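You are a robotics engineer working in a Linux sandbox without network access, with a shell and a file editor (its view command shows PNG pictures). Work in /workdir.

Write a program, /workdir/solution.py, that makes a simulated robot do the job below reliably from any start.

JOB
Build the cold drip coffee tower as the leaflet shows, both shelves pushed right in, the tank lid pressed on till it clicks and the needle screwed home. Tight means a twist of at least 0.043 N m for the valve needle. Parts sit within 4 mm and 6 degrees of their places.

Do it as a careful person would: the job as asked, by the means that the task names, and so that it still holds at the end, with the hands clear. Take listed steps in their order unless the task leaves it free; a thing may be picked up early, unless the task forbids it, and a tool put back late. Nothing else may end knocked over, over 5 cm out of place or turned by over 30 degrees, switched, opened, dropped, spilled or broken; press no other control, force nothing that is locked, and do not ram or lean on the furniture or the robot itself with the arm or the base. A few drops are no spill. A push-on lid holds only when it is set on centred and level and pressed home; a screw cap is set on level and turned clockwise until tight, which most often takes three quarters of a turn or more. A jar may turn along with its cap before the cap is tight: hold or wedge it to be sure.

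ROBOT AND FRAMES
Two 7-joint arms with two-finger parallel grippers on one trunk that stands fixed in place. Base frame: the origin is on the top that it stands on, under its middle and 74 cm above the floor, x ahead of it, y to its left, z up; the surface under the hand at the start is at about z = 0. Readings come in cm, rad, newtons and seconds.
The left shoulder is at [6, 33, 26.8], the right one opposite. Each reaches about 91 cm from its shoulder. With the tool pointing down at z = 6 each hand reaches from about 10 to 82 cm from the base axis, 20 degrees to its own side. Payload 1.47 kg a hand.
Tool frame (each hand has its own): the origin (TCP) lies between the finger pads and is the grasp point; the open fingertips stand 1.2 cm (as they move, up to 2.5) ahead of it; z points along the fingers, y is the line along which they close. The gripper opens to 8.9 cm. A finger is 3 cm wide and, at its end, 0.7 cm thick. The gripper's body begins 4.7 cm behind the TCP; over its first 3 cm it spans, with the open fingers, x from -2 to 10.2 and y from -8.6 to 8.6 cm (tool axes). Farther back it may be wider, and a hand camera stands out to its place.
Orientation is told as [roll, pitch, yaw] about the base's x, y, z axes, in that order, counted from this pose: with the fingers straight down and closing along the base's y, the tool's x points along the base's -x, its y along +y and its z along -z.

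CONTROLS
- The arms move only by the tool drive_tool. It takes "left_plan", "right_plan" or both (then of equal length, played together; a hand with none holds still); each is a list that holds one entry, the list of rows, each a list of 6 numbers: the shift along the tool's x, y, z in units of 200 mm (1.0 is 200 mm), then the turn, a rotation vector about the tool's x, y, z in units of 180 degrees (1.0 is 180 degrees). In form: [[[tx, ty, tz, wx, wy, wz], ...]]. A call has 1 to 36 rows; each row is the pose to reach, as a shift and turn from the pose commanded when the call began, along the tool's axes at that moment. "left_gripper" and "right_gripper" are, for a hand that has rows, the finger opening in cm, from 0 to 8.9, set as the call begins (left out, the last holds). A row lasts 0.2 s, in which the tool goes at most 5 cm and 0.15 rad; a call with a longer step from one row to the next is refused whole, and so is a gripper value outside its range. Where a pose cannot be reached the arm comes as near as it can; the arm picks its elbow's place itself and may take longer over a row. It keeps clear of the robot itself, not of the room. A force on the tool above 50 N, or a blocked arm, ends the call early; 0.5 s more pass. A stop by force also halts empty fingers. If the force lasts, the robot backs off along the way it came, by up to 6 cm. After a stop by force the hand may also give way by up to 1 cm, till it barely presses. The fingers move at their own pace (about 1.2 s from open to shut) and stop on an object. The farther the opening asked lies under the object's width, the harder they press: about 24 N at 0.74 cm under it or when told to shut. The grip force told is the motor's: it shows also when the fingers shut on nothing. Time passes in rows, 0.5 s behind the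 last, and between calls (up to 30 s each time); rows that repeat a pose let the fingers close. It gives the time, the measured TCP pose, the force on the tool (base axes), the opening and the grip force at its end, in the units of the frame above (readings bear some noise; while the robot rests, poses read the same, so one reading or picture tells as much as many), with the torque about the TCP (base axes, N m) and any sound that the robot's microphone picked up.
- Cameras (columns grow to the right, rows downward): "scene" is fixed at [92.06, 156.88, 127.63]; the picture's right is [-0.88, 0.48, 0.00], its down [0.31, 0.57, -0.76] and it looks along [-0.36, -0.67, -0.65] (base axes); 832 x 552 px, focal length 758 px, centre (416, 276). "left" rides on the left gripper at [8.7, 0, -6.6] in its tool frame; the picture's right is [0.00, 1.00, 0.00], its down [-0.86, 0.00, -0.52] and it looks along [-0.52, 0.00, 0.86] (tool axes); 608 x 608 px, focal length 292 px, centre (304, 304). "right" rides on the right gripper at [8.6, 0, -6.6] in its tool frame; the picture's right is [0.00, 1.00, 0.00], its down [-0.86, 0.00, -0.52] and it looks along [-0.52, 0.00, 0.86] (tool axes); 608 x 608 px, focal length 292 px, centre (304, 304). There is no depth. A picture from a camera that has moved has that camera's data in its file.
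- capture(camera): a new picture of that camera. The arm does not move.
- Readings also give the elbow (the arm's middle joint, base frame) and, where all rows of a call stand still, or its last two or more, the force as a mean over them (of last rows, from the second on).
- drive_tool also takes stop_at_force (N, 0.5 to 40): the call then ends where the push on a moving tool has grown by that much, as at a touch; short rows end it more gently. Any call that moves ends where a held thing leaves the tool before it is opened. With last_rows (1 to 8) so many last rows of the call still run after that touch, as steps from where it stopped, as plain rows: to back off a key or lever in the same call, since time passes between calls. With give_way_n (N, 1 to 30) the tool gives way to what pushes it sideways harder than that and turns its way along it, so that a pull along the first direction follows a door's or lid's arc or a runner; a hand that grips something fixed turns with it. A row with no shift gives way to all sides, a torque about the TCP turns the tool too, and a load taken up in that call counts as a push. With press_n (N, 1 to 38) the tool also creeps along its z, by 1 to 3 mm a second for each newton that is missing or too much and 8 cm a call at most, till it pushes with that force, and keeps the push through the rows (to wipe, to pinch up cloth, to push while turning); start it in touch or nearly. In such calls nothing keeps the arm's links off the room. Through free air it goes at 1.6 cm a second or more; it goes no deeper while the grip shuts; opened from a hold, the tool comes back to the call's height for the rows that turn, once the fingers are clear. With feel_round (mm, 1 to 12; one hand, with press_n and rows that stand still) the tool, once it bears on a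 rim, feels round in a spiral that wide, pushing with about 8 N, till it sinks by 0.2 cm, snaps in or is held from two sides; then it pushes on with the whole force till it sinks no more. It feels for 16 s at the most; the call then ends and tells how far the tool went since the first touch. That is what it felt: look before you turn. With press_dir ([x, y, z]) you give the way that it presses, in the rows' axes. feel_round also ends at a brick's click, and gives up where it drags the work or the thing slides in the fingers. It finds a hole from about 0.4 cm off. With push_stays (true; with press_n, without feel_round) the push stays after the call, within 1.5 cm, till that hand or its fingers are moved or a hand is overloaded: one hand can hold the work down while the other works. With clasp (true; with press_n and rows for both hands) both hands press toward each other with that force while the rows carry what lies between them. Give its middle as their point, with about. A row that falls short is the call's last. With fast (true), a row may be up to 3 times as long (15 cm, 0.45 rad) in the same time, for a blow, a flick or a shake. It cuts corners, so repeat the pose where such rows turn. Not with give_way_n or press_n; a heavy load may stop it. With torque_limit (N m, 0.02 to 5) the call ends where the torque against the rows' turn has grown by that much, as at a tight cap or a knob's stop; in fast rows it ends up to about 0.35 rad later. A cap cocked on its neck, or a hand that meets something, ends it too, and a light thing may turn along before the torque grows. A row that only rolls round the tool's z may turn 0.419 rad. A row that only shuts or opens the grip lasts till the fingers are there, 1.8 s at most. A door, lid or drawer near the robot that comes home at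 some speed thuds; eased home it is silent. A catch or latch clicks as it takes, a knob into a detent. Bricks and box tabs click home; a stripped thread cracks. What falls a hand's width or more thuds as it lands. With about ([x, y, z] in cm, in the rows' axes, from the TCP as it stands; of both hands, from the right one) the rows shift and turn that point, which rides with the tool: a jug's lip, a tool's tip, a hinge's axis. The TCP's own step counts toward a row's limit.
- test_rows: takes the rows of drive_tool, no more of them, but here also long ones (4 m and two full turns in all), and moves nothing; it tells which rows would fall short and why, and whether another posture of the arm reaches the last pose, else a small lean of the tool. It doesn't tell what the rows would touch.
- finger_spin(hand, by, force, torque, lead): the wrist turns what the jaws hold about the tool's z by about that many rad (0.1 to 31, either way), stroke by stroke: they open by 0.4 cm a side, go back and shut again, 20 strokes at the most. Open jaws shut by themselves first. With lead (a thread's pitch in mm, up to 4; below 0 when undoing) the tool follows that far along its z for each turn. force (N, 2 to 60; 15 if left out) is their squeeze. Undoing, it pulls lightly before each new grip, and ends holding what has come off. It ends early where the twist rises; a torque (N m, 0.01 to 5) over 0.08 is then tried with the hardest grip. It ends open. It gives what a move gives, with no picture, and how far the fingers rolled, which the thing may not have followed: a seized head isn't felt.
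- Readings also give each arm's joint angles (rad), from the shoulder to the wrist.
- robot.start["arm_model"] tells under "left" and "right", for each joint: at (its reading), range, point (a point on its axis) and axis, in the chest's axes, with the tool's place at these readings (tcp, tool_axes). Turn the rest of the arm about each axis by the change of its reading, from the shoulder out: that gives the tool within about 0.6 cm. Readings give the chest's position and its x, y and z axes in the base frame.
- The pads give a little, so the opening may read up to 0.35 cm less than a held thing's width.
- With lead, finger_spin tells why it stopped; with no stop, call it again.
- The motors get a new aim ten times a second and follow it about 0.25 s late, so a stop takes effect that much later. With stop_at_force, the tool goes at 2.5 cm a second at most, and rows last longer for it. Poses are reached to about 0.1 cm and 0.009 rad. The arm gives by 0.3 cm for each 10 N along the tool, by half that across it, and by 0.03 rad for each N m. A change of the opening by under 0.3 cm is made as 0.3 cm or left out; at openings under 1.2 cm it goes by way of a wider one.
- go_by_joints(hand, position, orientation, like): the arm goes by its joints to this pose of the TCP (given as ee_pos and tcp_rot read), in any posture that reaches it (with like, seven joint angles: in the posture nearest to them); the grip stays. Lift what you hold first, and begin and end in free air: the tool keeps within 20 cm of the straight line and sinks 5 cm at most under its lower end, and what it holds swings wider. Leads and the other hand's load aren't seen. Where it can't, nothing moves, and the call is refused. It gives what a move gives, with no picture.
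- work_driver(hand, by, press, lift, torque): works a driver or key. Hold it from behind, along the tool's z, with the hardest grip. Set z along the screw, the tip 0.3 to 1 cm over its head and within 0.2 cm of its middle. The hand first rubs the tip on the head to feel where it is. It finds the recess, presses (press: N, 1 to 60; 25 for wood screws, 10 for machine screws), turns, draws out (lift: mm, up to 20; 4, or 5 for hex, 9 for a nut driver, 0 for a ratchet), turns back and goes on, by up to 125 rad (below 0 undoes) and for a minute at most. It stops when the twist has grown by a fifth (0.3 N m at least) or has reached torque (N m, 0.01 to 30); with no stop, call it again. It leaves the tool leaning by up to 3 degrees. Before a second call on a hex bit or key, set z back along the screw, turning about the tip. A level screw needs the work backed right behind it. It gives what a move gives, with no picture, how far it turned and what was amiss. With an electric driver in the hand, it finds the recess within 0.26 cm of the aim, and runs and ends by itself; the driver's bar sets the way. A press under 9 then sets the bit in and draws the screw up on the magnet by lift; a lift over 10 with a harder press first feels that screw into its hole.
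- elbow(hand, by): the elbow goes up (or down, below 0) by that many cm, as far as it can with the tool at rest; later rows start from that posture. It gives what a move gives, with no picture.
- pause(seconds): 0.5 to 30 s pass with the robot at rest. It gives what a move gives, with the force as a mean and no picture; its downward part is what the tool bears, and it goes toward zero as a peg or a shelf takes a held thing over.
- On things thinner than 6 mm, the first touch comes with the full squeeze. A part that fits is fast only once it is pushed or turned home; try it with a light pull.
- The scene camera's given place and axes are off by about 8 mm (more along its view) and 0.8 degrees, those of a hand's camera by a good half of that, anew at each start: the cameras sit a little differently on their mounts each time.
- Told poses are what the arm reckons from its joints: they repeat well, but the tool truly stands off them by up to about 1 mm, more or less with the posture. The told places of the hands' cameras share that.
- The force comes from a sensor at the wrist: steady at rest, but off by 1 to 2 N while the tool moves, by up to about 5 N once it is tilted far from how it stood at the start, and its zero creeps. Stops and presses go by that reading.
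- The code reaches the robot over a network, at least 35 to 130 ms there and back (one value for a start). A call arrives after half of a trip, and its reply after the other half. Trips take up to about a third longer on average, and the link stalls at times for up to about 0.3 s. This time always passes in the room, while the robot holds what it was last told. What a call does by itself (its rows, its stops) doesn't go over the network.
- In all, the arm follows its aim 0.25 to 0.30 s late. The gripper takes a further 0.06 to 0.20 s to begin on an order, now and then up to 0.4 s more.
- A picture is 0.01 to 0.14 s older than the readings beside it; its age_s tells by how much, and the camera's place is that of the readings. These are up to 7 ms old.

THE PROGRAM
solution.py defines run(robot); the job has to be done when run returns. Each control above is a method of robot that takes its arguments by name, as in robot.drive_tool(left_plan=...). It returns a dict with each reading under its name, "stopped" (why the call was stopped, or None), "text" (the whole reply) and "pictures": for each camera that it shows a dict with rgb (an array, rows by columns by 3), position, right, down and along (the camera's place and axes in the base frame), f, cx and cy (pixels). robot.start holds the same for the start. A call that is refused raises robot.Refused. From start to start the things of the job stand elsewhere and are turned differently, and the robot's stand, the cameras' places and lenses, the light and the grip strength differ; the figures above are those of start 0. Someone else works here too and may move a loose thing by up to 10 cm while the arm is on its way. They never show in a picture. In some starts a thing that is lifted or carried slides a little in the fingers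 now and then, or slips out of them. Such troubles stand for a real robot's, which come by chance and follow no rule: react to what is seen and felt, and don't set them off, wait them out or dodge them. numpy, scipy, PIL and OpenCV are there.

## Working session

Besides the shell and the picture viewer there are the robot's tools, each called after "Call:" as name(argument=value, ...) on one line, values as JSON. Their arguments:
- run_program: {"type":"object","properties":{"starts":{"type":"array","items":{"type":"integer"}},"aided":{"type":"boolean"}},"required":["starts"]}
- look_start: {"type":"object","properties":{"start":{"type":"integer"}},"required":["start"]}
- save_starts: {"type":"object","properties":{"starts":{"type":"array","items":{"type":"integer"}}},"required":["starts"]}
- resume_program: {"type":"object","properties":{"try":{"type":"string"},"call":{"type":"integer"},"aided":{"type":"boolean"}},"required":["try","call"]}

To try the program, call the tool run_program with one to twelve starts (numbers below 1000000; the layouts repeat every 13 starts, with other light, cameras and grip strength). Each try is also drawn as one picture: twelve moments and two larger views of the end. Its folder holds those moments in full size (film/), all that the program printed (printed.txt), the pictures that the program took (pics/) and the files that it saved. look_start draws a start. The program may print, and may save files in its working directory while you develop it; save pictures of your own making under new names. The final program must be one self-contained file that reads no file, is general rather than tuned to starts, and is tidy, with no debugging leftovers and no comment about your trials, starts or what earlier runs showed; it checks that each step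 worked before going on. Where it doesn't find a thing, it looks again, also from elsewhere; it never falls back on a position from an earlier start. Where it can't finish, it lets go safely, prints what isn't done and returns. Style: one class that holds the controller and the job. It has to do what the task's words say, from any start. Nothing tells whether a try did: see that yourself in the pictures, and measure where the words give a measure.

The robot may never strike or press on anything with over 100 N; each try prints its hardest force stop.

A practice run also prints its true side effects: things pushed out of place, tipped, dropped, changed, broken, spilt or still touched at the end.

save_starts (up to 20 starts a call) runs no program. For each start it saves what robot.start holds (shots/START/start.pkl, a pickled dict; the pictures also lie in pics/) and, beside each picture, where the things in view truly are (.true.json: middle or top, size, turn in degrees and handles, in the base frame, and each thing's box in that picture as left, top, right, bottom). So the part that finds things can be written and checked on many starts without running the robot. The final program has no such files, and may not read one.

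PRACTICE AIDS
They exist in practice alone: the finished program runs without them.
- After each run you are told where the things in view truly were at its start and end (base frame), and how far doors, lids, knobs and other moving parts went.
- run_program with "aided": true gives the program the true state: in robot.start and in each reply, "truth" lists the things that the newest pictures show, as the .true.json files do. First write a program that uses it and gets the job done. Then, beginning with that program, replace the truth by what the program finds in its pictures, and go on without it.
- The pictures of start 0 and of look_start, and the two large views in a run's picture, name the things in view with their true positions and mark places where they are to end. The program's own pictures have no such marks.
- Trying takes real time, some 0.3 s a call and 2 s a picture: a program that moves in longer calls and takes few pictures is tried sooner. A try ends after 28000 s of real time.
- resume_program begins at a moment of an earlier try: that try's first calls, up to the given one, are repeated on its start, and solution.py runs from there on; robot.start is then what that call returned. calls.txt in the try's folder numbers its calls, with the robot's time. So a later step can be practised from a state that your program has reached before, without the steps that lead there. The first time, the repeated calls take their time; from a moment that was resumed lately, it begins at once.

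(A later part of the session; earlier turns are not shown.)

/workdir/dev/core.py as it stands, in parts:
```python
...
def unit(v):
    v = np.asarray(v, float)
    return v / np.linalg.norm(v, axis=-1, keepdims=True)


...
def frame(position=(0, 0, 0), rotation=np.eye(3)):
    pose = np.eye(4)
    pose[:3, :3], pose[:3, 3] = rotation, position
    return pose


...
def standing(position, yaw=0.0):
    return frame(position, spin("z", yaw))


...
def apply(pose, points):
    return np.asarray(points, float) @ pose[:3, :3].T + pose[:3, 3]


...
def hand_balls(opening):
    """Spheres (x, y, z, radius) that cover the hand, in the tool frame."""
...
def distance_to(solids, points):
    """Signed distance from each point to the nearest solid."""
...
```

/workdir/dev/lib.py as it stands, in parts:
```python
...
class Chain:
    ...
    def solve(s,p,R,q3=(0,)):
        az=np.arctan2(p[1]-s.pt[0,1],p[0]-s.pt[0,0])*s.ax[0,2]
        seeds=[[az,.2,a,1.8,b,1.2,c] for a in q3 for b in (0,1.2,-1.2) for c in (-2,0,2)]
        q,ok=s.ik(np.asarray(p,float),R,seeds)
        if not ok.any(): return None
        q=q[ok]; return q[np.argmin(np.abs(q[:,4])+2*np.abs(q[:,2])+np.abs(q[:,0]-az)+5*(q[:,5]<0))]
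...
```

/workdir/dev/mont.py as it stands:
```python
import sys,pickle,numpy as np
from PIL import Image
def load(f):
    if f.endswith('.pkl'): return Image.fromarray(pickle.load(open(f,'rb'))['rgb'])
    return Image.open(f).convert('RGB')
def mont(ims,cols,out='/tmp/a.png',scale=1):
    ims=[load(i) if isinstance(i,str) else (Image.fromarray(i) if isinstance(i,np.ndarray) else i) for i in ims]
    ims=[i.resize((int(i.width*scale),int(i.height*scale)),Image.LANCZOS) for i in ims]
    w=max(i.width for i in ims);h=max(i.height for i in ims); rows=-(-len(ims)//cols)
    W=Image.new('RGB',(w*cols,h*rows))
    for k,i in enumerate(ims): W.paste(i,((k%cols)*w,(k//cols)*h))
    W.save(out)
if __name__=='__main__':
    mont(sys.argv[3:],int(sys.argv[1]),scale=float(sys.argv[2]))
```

View /tmp/a.png

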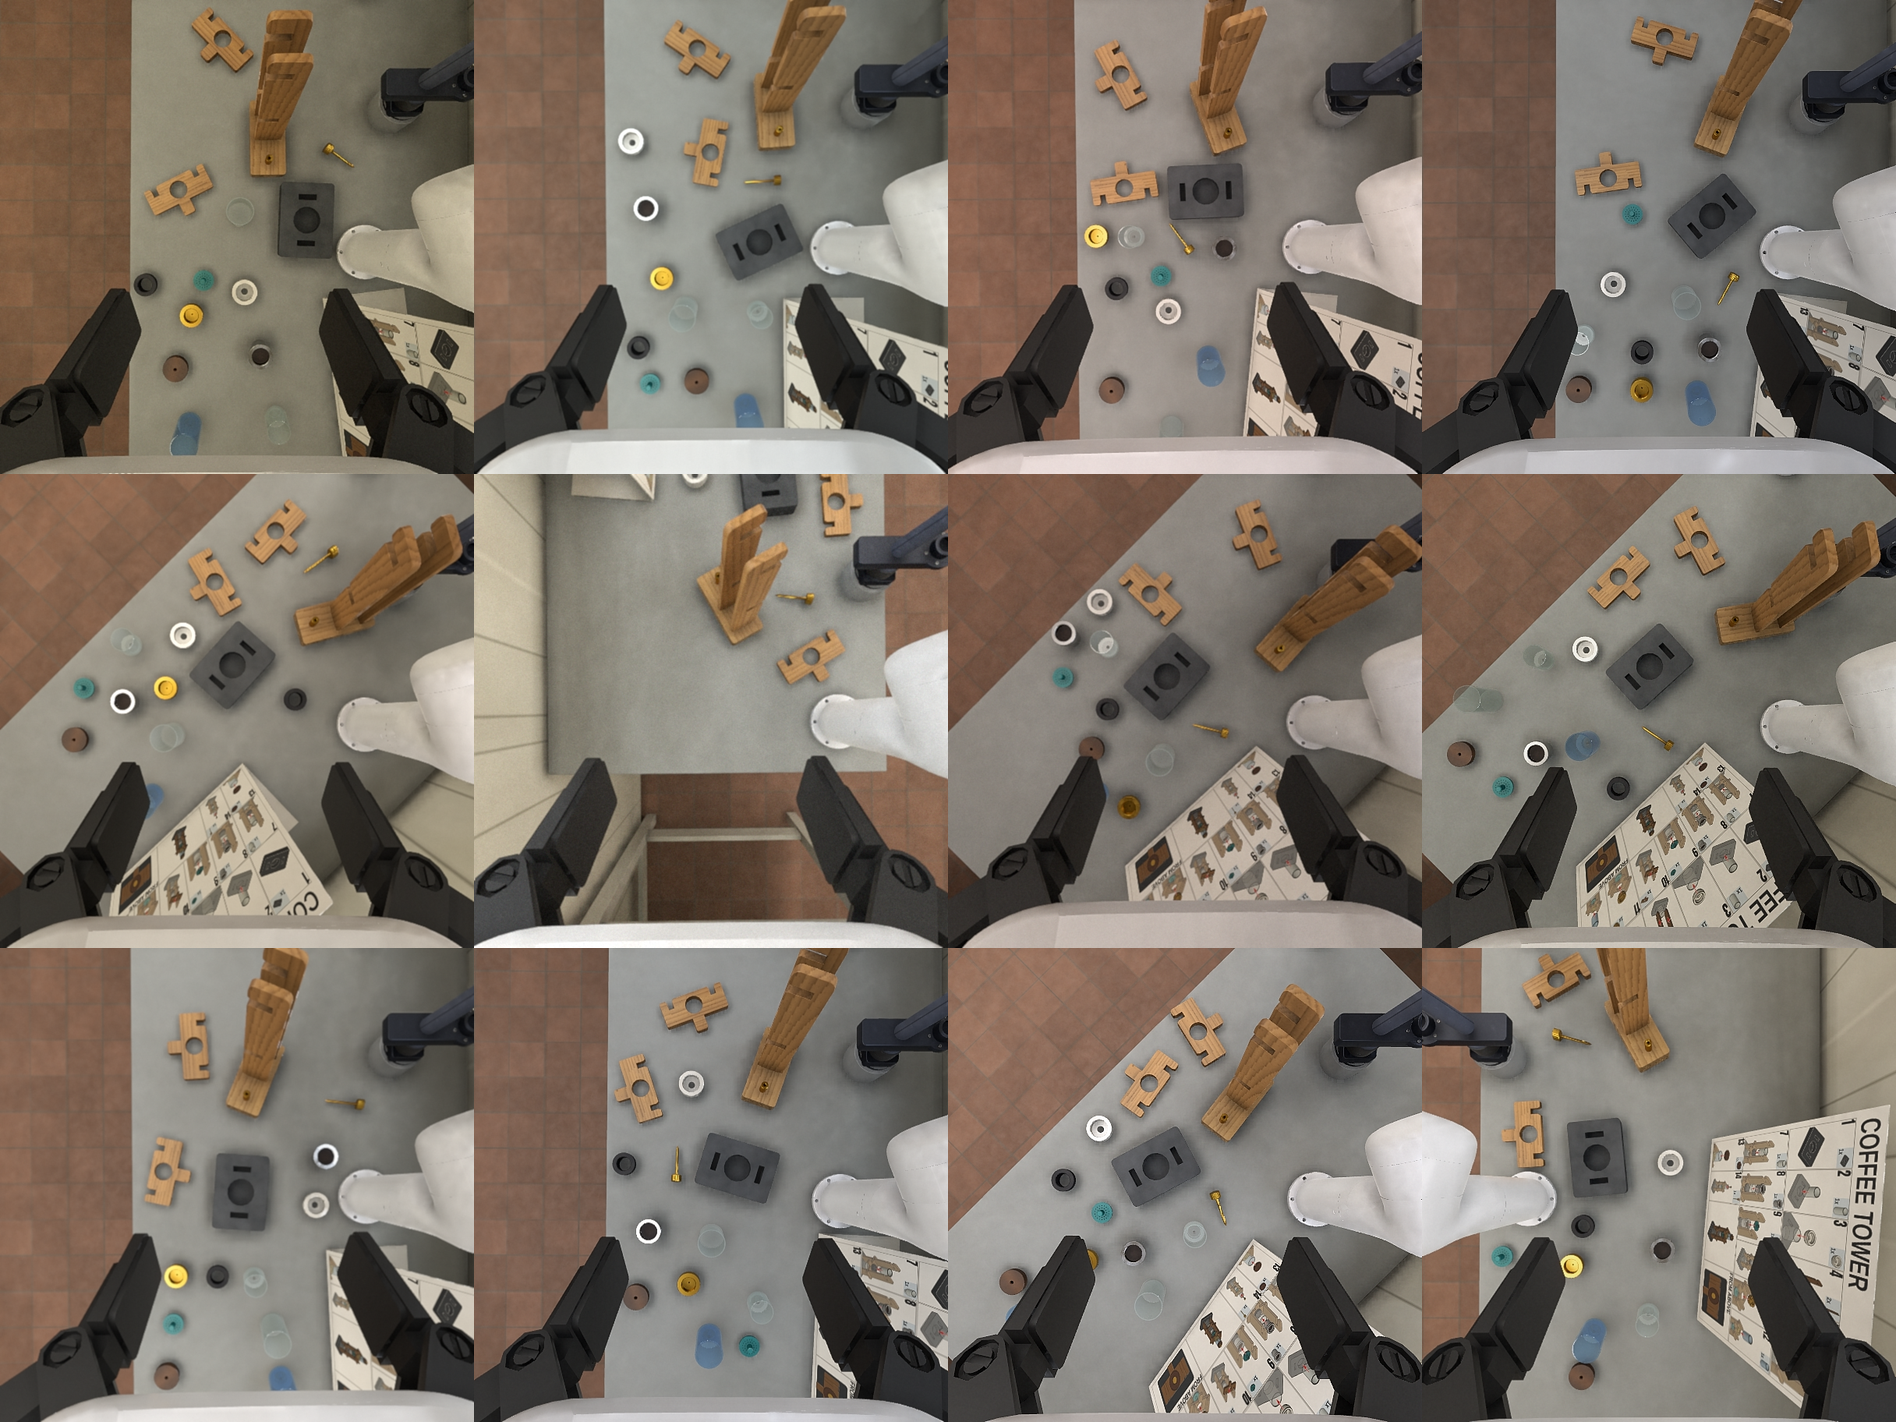

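```bash
cd /workdir/dev; ls ../runs/005_start0/*.pkl | xargs -n1 basename | tr '\n' ' '; echo; ls ../runs/010_start10/*.pkl | xargs -n1 basename | tr '\n' ' '; cat > /tmp/m.py <<'E'
import sys; sys.path.insert(0,'/workdir/dev')
from mont import *
import glob
fs=[f'/workdir/runs/005_start0/{k}_held.pkl' for k in ('carafe','ring','glass','basket','plate','nozzle')]+[f'/workdir/runs/010_start10/{k}_held.pkl' for k in ('collar','tank','lid')]
import os
fs=[f for f in fs if os.path.exists(f)]
mont([load(f).crop((104,200,504,608)) for f in fs],5,scale=.9)
print(fs)
E
python /tmp/m.py
```

```text
base0.pkl base1.pkl base3.pkl basket_held.pkl basket_open.pkl basket_side.pkl basket_top.pkl basket_under.pkl carafe_held.pkl carafe_open.pkl carafe_side.pkl carafe_top.pkl carafe_under.pkl collar_held.pkl collar_open.pkl collar_side.pkl collar_top.pkl collar_under.pkl glass_held.pkl glass_open.pkl glass_side.pkl glass_top.pkl glass_under.pkl lid_held.pkl lid_open.pkl lid_side.pkl lid_top.pkl lid_under.pkl nozzle_held.pkl nozzle_open.pkl nozzle_side.pkl nozzle_top.pkl nozzle_under.pkl plate_held.pkl plate_open.pkl plate_side.pkl plate_top.pkl plate_under.pkl ring_held.pkl ring_open.pkl ring_side.pkl ring_top.pkl ring_under.pkl shelf0.pkl shelf1.pkl tank_held.pkl tank_open.pkl tank_side.pkl tank_top.pkl tank_under.pkl upr0.pkl upr1.pkl 
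block.pkl collar_held.pkl collar_side.pkl collar_top.pkl collar_under.pkl lid_held.pkl lid_side.pkl lid_top.pkl lid_under.pkl needle_side.pkl needle_top.pkl tank_held.pkl tank_side.pkl tank_top.pkl tank_under.pkl upright2_held.pkl upright2_side0.pkl upright2_side1.pkl upright2_side2.pkl ['/workdir/runs/005_start0/carafe_held.pkl', '/workdir/runs/005_start0/ring_held.pkl', '/workdir/runs/005_start0/glass_held.pkl', '/workdir/runs/005_start0/basket_held.pkl', '/workdir/runs/005_start0/plate_held.pkl', '/workdir/runs/005_start0/nozzle_held.pkl', '/workdir/runs/010_start10/collar_held.pkl', '/workdir/runs/010_start10/tank_held.pkl', '/workdir/runs/010_start10/lid_held.pkl']
```

View /tmp/a.png

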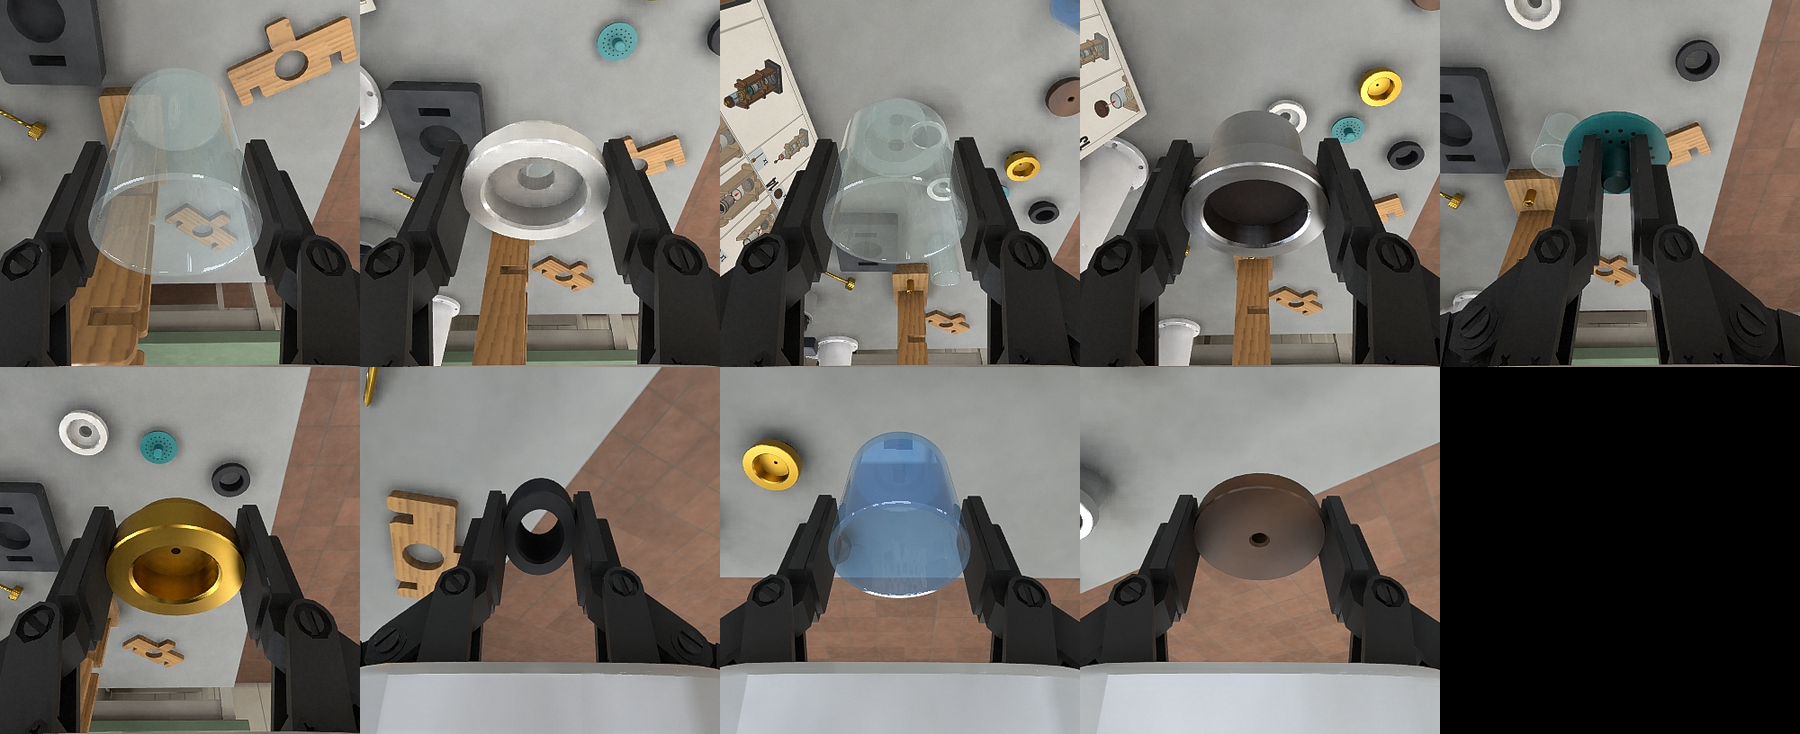

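```bash
cd /workdir/dev; cat > fitdev.py <<'E'
"""Offline fitter with free shape parameters."""
import pickle,cv2
from core import *
np.set_printoptions(precision=3,suppress=True,linewidth=200)
CAM=frame([8.65,0,-6.57],Rotation.from_matrix(np.array([[0,1,0],[-.856,0,-.517],[-.517,0,.856]]).T).as_matrix())
def nudge(x): return frame(x[:3],Rotation.from_rotvec(x[3:6]).as_matrix())
def circle(r,z,c=(0,0),n=64,a0=0,a1=2*np.pi):
    a=a0+(np.arange(n)+.5)*(a1-a0)/n
    return np.c_[c[0]+r*np.cos(a),c[1]+r*np.sin(a),np.full(n,z),-np.sin(a),np.cos(a),np.zeros(n)]
def seg(a,b,n):
    a,b=np.array(a,float),np.array(b,float); t=(np.arange(n)+1)/(n+1)
    return np.c_[a+np.outer(t,b-a),np.tile(unit(b-a),(n,1))]
def rect(cx,cy,hx,hy,z,nx,ny,cut=0):
    return np.vstack([seg((cx-hx+cut,cy+s*hy,z),(cx+hx-cut,cy+s*hy,z),nx) for s in(-1,1)]+[seg((cx+s*hx,cy-hy+cut,z),(cx+s*hx,cy+hy-cut,z),ny) for s in(-1,1)])
def loadv(f):
    p=pickle.load(open(f,'rb')); p['lab']=cv2.GaussianBlur(cv2.cvtColor(p['rgb'].astype(np.float32)/255,cv2.COLOR_RGB2Lab),(0,0),.7)
    p['told']=frame(p['position'],Rotation.from_matrix(np.c_[p['right'],p['down'],p['along']]).as_matrix())
    return p
def project(v,cam,X,k=0,df=0):
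    c=(X-cam[:3,3])@cam[:3,:3]; u=c[...,:2]/np.maximum(c[...,2:],.1)
    u=u*(1+k*(u**2).sum(-1,keepdims=True))
    return u*v['f']*(1+df)+[v['cx']-.5,v['cy']-.5]
def sample(im,uv):
    uv=uv.astype(np.float32); return cv2.remap(im,uv[...,0],uv[...,1],cv2.INTER_CUBIC,borderMode=cv2.BORDER_REPLICATE)
def find_edges(v,uv,n,reach):
    st=np.arange(-reach-1,reach+1.01,.25); t=n@[[0,1],[-1,0]]
    prof=sum(sample(v['lab'],(uv+s*t)[:,None]+st[:,None]*n[:,None]) for s in(-1,0,1))/3
    g=np.linalg.norm(prof[:,4:]-prof[:,:-4],axis=2); st=st[2:-2]
    peak=(g[:,1:-1]>=g[:,2:])&(g[:,1:-1]>g[:,:-2])
    sc=peak*g[:,1:-1]*np.exp(-.5*(st[1:-1]/reach)**2); i=sc.argmax(1)+1; r=np.arange(len(i))
    a,b,c=g[r,i-1],g[r,i],g[r,i+1]
    return st[i]+.125*(a-c)/np.minimum(a-2*b+c,-1e-6)*(sc.max(1)>0),b*(sc.max(1)>0)
def hidden(v,cam,X,solids):
    d=cam[:3,3]-X; L=np.linalg.norm(d,axis=1); d=d/L[:,None]; h=np.zeros(len(X),bool)
    if len(solids):
        t=np.r_[.25,.5,np.arange(1,30,.7)]
        h|=((distance_to(solids,X[:,None]+t[:,None]*d[:,None])<-.04)&(t<L[:,None])).any(1)
    if 'tool' in v:
        B=hand_balls(v['opening']); B=B[B[:,0]<3]; C=apply(v['tool'],B[:,:3])
        t=np.clip(((C-X[:,None])*d[:,None]).sum(2),0,None)
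        h|=(np.linalg.norm(X[:,None]+t[...,None]*d[:,None]-C,axis=2)<B[:,3]).any(1)
    uv=project(v,cam,X)
    return h|(uv.min(1)<4)|(uv[:,0]>603)|(uv[:,1]>535)
def fit(views,model,x,sigma,reaches=(8,5,3,2,1.5,1.5),show=None,zoom=2):
    """model(x,i)->(cam,edges world (N,6),solids,k,df)"""
    x0=np.array(x,float); x=x0.copy(); sigma=np.array(sigma,float); fr=np.flatnonzero(sigma>0)
    def px(x,i,keep):
        cam,E,_,k,df=model(x,i); return project(views[i],cam,E[keep,:3],k,df)
    for reach in reaches:
        obs=[]
        for i,v in enumerate(views):
            cam,E,S,k,df=model(x,i); keep=~hidden(v,cam,E[:,:3],S)
            if not keep.any(): continue
            uv=px(x,i,keep); n=unit(project(v,cam,E[keep,:3]+.01*E[keep,3:],k,df)-uv)@[[0,1],[-1,0]]
            o,g=find_edges(v,uv,n,reach); obs.append((i,keep,uv+o[:,None]*n,n,g))
        def res(x): return np.concatenate([((px(x,i,keep)-e)*n).sum(1) for i,keep,e,n,g in obs])
        g=np.concatenate([o[4] for o in obs]); w0=g**2/(g**2+1.5**2)
        r=res(x); J=np.array([(res(x+1e-4*np.eye(len(x))[j])-r)/1e-4 for j in fr]).T; d=np.zeros(len(fr))
        for _ in range(6):
            e=r+J@d; w=w0/(1+(e/(reach/4))**2)**1.5
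            H=J.T@(J*w[:,None])+np.diag(sigma[fr]**-2.); d=-np.linalg.solve(H,J.T@(w*r)+(x-x0)[fr]/sigma[fr]**2)
        x[fr]+=d
    r=res(x); sd=np.zeros(len(x)); sd[fr]=np.sqrt(np.diag(np.linalg.inv(H)))
    ims=[]
    if show:
        for i,keep,e,n,g in obs:
            uv=px(x,i,keep); lo=np.clip(uv.min(0)-15,0,607).astype(int); hi=np.clip(uv.max(0)+15,0,607).astype(int); z=show/max(hi-lo)
            im=cv2.resize(views[i]['rgb'][lo[1]:hi[1],lo[0]:hi[0]],None,fx=z,fy=z,interpolation=cv2.INTER_CUBIC)
            for p,q,gg in zip(uv,e,g):
                good=np.linalg.norm(p-q)<.5 and gg>.7
                cv2.circle(im,tuple(((p-lo+.5)*z*16-8).astype(int).tolist()),14,(0,255,0) if good else (255,0,0),-1,cv2.LINE_AA,4)
            ims.append(im)
    return x,sd,np.median(np.abs(r)),np.mean((np.abs(r)<.6)&(w0>.2)),ims
def true_pose(v,word,nth=0):
    t=[t for t in v['truth'] if t['name'].endswith(word)][nth]
    return standing([*t['centre'][:2],t['foot_top_z'][0]],np.radians(t['yaw']))
def world(T,E): return np.c_[apply(T,E[:,:3]),E[:,3:]@T[:3,:3].T]
E
cat > /tmp/c.py <<'E'
import sys,glob; sys.path.insert(0,'/workdir/dev')
from fitdev import *
from mont import mont
def base(p): 
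    hx,hy,sx,shx,shy,r,h=p
    return np.vstack([rect(0,0,hx,hy,h,40,28,1),rect(-sx,0,shx,shy,h,3,12),rect(sx,0,shx,shy,h,3,12),circle(r,h)])
for st in range(13,25):
    V=[loadv(f) for f in sorted(glob.glob(f'/workdir/runs/011_start{st}/calib*.pkl'))]
    B=true_pose(V[0],'base'); M=np.linalg.inv(V[0]['tool'])@V[0]['told']
    def model(x,i):
        T=B@nudge(x[:6]); return V[i]['tool']@M@nudge(x[6:12]),world(T,base(x[12:19])),[],x[19],x[20]
    x=np.r_[np.zeros(12),8.5,6,5.2,.675,2.075,3,2.6,0,0]
    x,sd,m,fr,ims=fit(V,model,x,[.2,.2,.2,0,0,.02]+[.6]*3+[.01]*3+[0]*9,(16,12,8,5,3))
    x,sd,m,fr,ims=fit(V,model,x,[.2,.2,.2,0,0,.02]+[.6]*3+[.01]*3+[.1]*6+[0,.05,.02],(3,2,1.5,1.5),show=600)
    print(st,len(V),x[[0,1,2]],(M@nudge(x[6:12]))[:3,3],np.degrees(x[9:12]).round(2),x[12:18],x[19:],round(m,2),round(fr,2))
    if st==17: mont(ims,3); print(sd)
E
python /tmp/c.py
```

```text
13 5 [ 0.039 -0.051  0.083] [ 8.636  0.239 -6.518] [0.41 0.34 0.25] [8.482 5.996 5.2   0.652 2.045 3.007] [-0.001  0.003] 0.16 0.94
14 5 [-0.01   0.064 -0.004] [ 8.908  0.042 -6.837] [-0.4  -0.01  0.32] [8.475 5.98  5.193 0.633 2.033 2.994] [ 0.002 -0.002] 0.13 0.97
15 5 [-0.016  0.006  0.126] [ 8.682  0.22  -6.651] [-0.51  0.44  0.61] [8.474 5.98  5.191 0.645 2.044 3.003] [-0.001 -0.003] 0.13 0.99
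16 5 [-0.045 -0.024 -0.101] [ 8.924 -0.249 -6.643] [0.62 0.25 0.18] [8.492 5.999 5.204 0.655 2.057 3.018] [ 0.002 -0.008] 0.16 0.97
17 6 [-0.007 -0.013  0.045] [ 7.798 -0.019 -6.1  ] [-0.68 -0.21 -0.1 ] [8.498 5.993 5.209 0.639 2.039 3.004] [-0.001 -0.005] 0.15 0.94
[0.004 0.004 0.19  0.    0.    0.001 0.014 0.101 0.169 0.001 0.001 0.001 0.01  0.008 0.007 0.005 0.011 0.006 0.    0.002 0.002]
18 6 [-0.001  0.036  0.085] [ 8.862  0.021 -6.692] [-0.03  0.11 -0.07] [8.499 5.987 5.203 0.639 2.038 3.002] [-0.002 -0.003] 0.16 0.93
19 6 [ 0.043  0.011 -0.072] [ 8.255  0.114 -5.932] [ 0.32 -0.11  0.04] [8.46  5.972 5.184 0.654 2.048 3.004] [ 0.004 -0.006] 0.14 0.94
20 6 [-0.007 -0.034 -0.01 ] [ 8.717 -0.295 -6.724] [-0.48  0.01  0.39] [8.49  5.992 5.198 0.645 2.041 3.004] [-0.001 -0.005] 0.15 0.94
21 6 [-0.018  0.044  0.071] [ 8.975 -0.2   -6.593] [ 0.47 -0.14 -0.16] [8.456 5.959 5.175 0.657 2.049 3.005] [0.003 0.001] 0.12 0.94
22 6 [0.062 0.002 0.014] [ 8.483 -0.723 -6.435] [0.07 0.53 0.39] [8.474 5.978 5.195 0.636 2.03  2.997] [ 0.002 -0.006] 0.17 0.93
23 6 [-0.064 -0.004 -0.113] [ 8.738 -0.277 -6.38 ] [ 0.29  0.05 -0.2 ] [8.513 6.015 5.217 0.655 2.058 3.022] [-0.002 -0.005] 0.14 0.97
24 6 [-0.029 -0.022  0.309] [ 8.326 -0.109 -6.526] [ 0.32  0.11 -0.15] [8.455 5.954 5.174 0.659 2.055 3.006] [0.005 0.002] 0.16 0.97
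```

View /tmp/a.png

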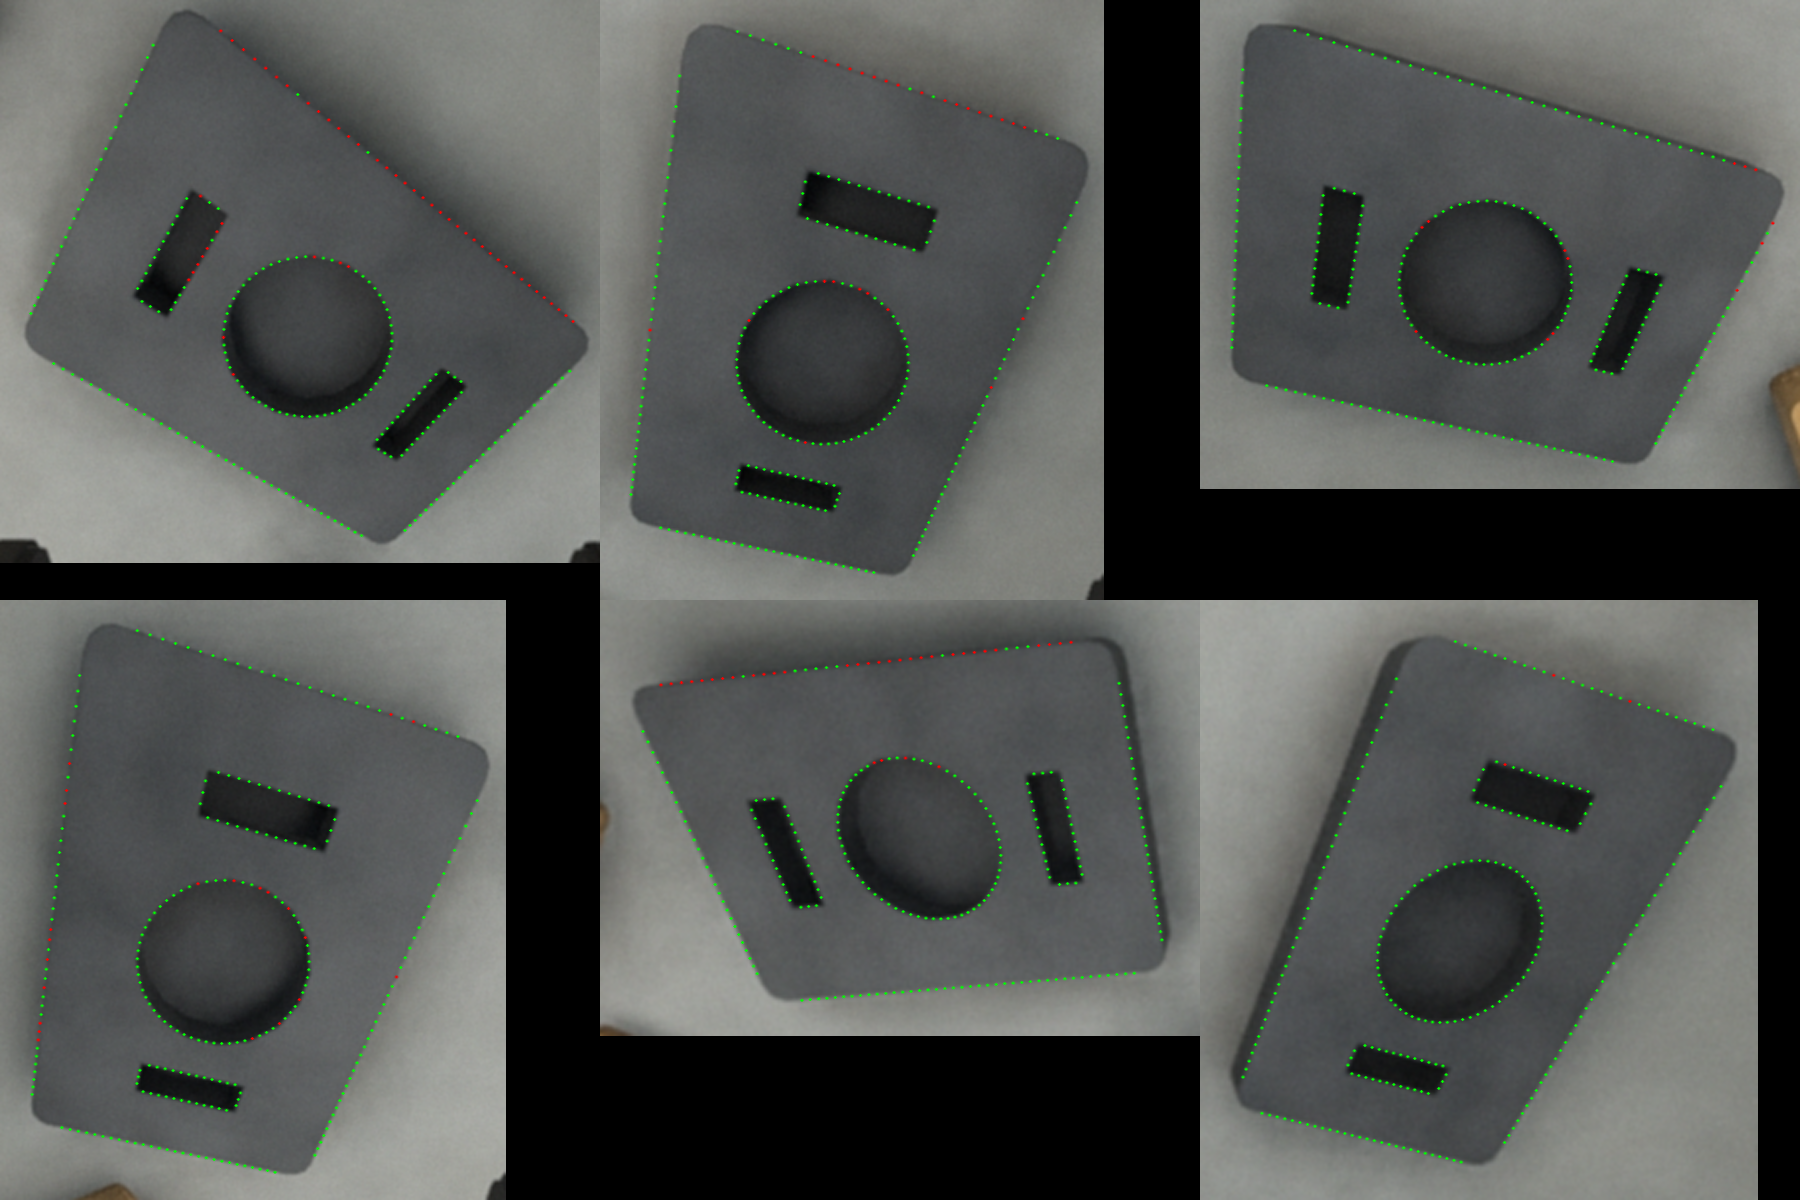

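```bash
cd /workdir/dev; cat > /tmp/c.py <<'E'
import sys,glob; sys.path.insert(0,'/workdir/dev')
from fitdev import *
from mont import mont
def base(): return np.vstack([rect(0,0,8.49,5.99,2.6,40,28,1),rect(-5.2,0,.65,2.05,2.6,3,12),rect(5.2,0,.65,2.05,2.6,3,12),circle(3,2.6)])
def calib(V):
    B=true_pose(V[0],'base'); M=np.linalg.inv(V[0]['tool'])@V[0]['told']
    def model(x,i): return V[i]['tool']@M@nudge(x[6:12]),world(B@nudge(x[:6]),base()),[],0,0
    x,sd,m,fr,ims=fit(V,model,np.zeros(12),[.2,.2,0,0,0,.02]+[.6]*3+[.01]*3,(16,12,8,5,3,2,1.5,1.5))
    print('calib',x[:6],(M@nudge(x[6:12]))[:3,3],sd[6:],m,fr)
    return M@nudge(x[6:12])
if __name__=='__main__':
  R='/workdir/runs/005_start0/'
  V=[loadv(R+f'base{i}.pkl') for i in (0,1,3)]; print([v['hand'] for v in V])
  M=calib(V); pickle.dump(M,open('/tmp/M5.pkl','wb'))
  ims=[]
  for k in 'carafe ring collar glass basket plate nozzle tank lid'.split():
    for w in('top','side'):
        v=loadv(R+f'{k}_{w}.pkl')
        try: T=true_pose(v,k)
        except IndexError: print(k,w,'none'); continue
        h=[t for t in v['truth'] if t['name'].endswith(k)][0]['size']; 
        cam=v['tool']@M; c=T[:3,3]; d=unit((cam[:3,3]-c)*[1,1,0]); e=np.cross(UP,d)
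        print(k,w,v['hand'],h,(cam[:3,3]-c)@np.c_[d,UP])
        u=project(v,cam,c+UP*h[2]/2); s=int(v['f']*4.6/np.linalg.norm(cam[:3,3]-c-UP*h[2]/2))
        ims.append(cv2.resize(cv2.getRectSubPix(v['rgb'],(2*s,2*s),tuple(u)),(330,330),interpolation=cv2.INTER_CUBIC))
  mont(ims,6)
E
python /tmp/c.py; cp /tmp/c.py cal.py
```

```text
Traceback (most recent call last):
  File "/tmp/c.py", line 13, in <module>
    V=[loadv(R+f'base{i}.pkl') for i in (0,1,3)]; print([v['hand'] for v in V])
                                                         ~^^^^^^^^
KeyError: 'hand'
```

View /tmp/a.png

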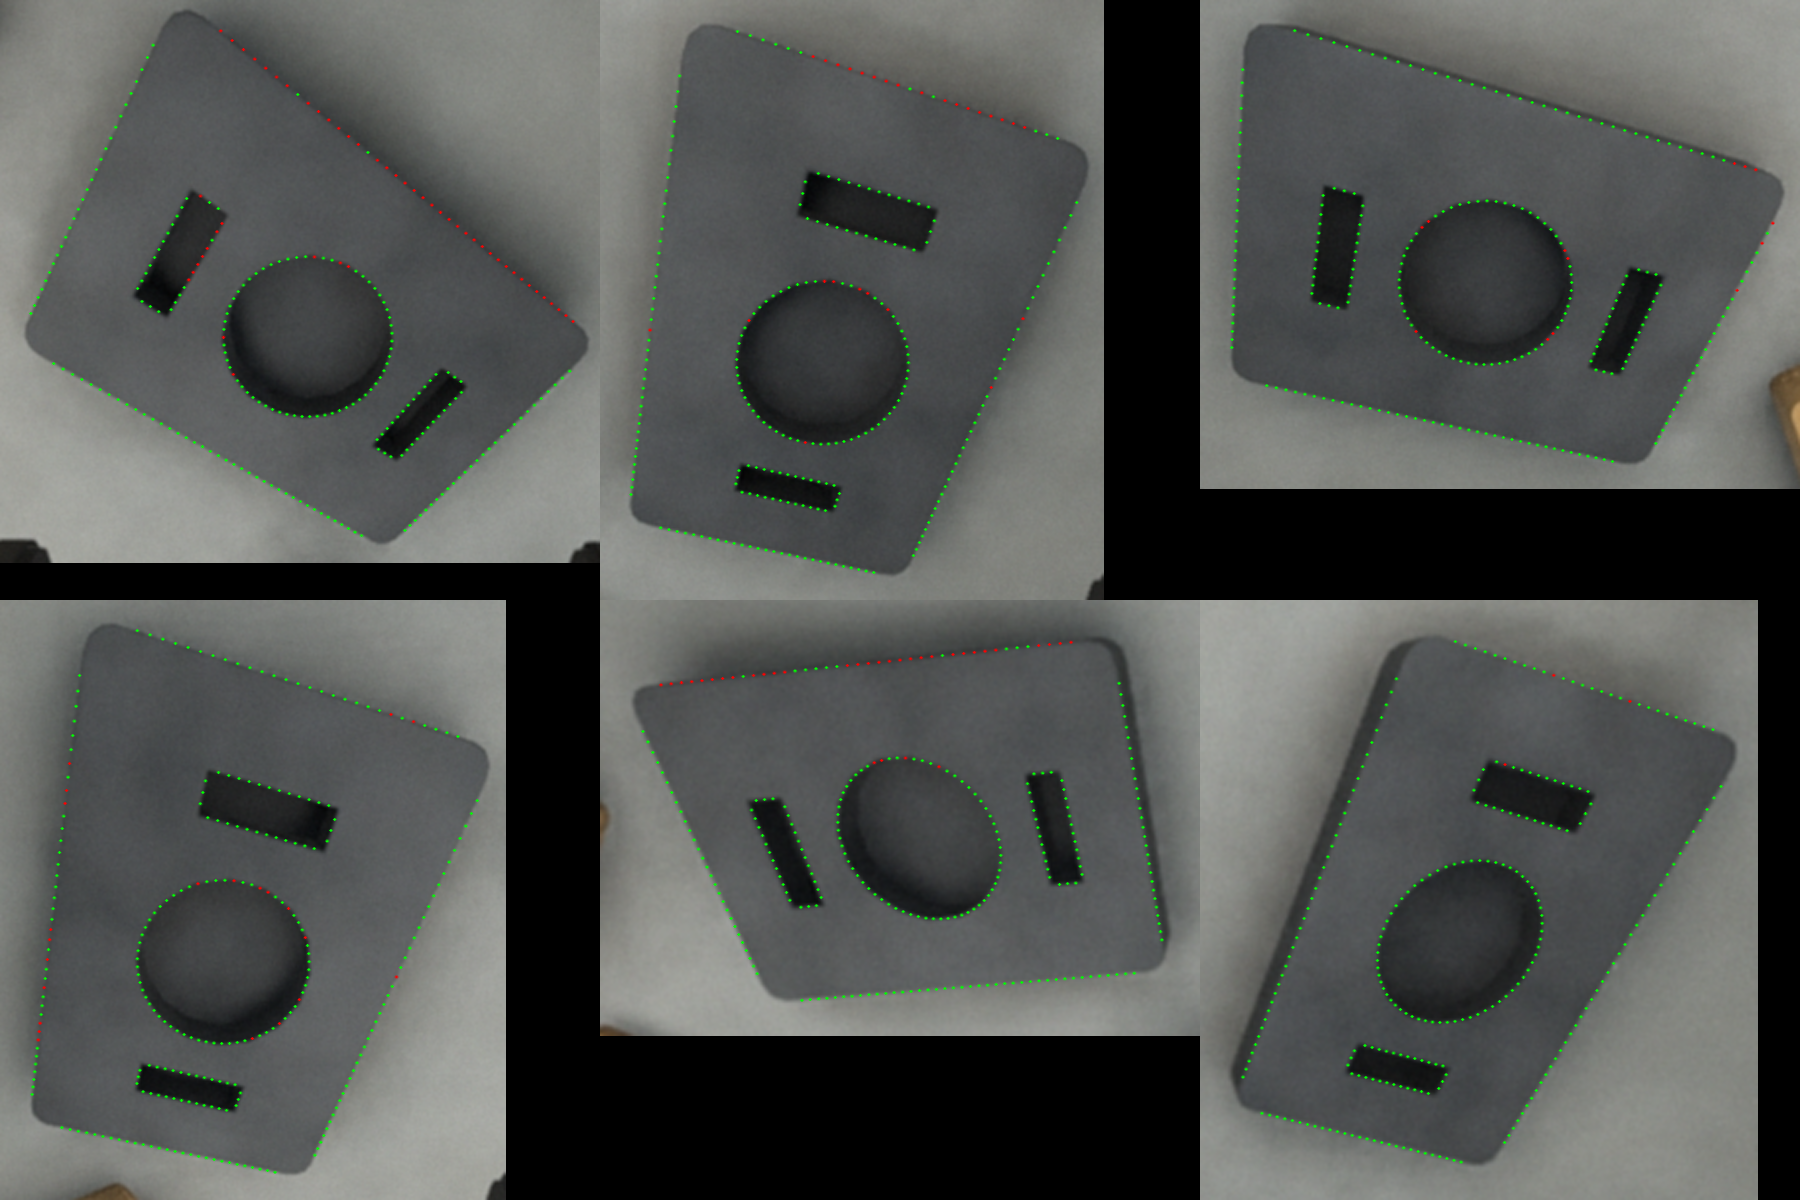

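```bash
cd /workdir/dev; python - <<'E'
import pickle
p=pickle.load(open('/workdir/runs/005_start0/base0.pkl','rb')); print(p.keys(), p.get('tool'), p.get('tcp'))
E
sed -i "s/print(\[v\['hand'\] for v in V\])//; s/v\['hand'\],h/h/" /tmp/c.py; python /tmp/c.py; cp /tmp/c.py cal.py
```

```text
dict_keys(['position', 'right', 'down', 'along', 'f', 'cx', 'cy', 'age_s', 'rgb', 'tcp', 'truth', 'opening']) None (array([23.99, 25.78, 16.52]), array([[-0.85719412,  0.00154498, -0.51499113],
       [ 0.        ,  0.9999955 ,  0.003     ],
       [ 0.51499344,  0.00257158, -0.85719026]]))Traceback (most recent call last):
  File "/tmp/c.py", line 14, in <module>
    M=calib(V); pickle.dump(M,open('/tmp/M5.pkl','wb'))
  File "/tmp/c.py", line 6, in calib
    B=true_pose(V[0],'base'); M=np.linalg.inv(V[0]['tool'])@V[0]['told']
                                              ~~~~^^^^^^^^
KeyError: 'tool'
```

```bash
cd /workdir/dev; python - <<'E'
s=open('fitdev.py').read()
s=s.replace("    return p\ndef project","    if 'tcp' in p: p['tool']=frame(*p['tcp'])\n    return p\ndef project")
open('fitdev.py','w').write(s)
E
python /tmp/c.py
```

```text
calib [ 0.015 -0.017  0.     0.     0.     0.007] [ 8.626  0.156 -6.108] [0.073 0.078 0.016 0.003 0.003 0.007] 0.15022110995443794 0.9397435897435897
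carafe top [5.8, 5.8, 7.2] [ 0.269 20.261]
carafe side [5.8, 5.8, 7.2] [16.093  3.408]
ring top [5.8, 5.7, 1.7] [ 0.184 17.53 ]
ring side [5.8, 5.7, 1.7] [16.193  0.908]
collar top [5.2, 5.1, 1.8] [ 0.182 17.66 ]
collar side [5.2, 5.1, 1.8] [33.24  29.808]
glass top [5.0, 5.0, 6.1] [ 0.203 19.095]
glass side [5.0, 5.0, 6.1] [16.172  2.908]
basket top [5.4, 5.3, 4.0] [ 0.248 17.485]
basket side [5.4, 5.3, 4.0] [16.103  1.808]
plate top [4.8, 4.8, 2.4] [ 0.382 17.55 ]
plate side [4.8, 4.8, 2.4] [16.412  1.108]
nozzle top [5.2, 5.1, 2.3] [ 0.389 17.394]
nozzle side [5.2, 5.1, 2.3] [16.292  1.098]
tank top [5.8, 5.8, 7.1] [ 5.083 26.033]
tank side [5.8, 5.8, 7.1] [70.976 29.788]
lid top [5.8, 5.7, 1.6] [ 4.546 24.483]
lid side [5.8, 5.7, 1.6] [58.232 29.788]
```

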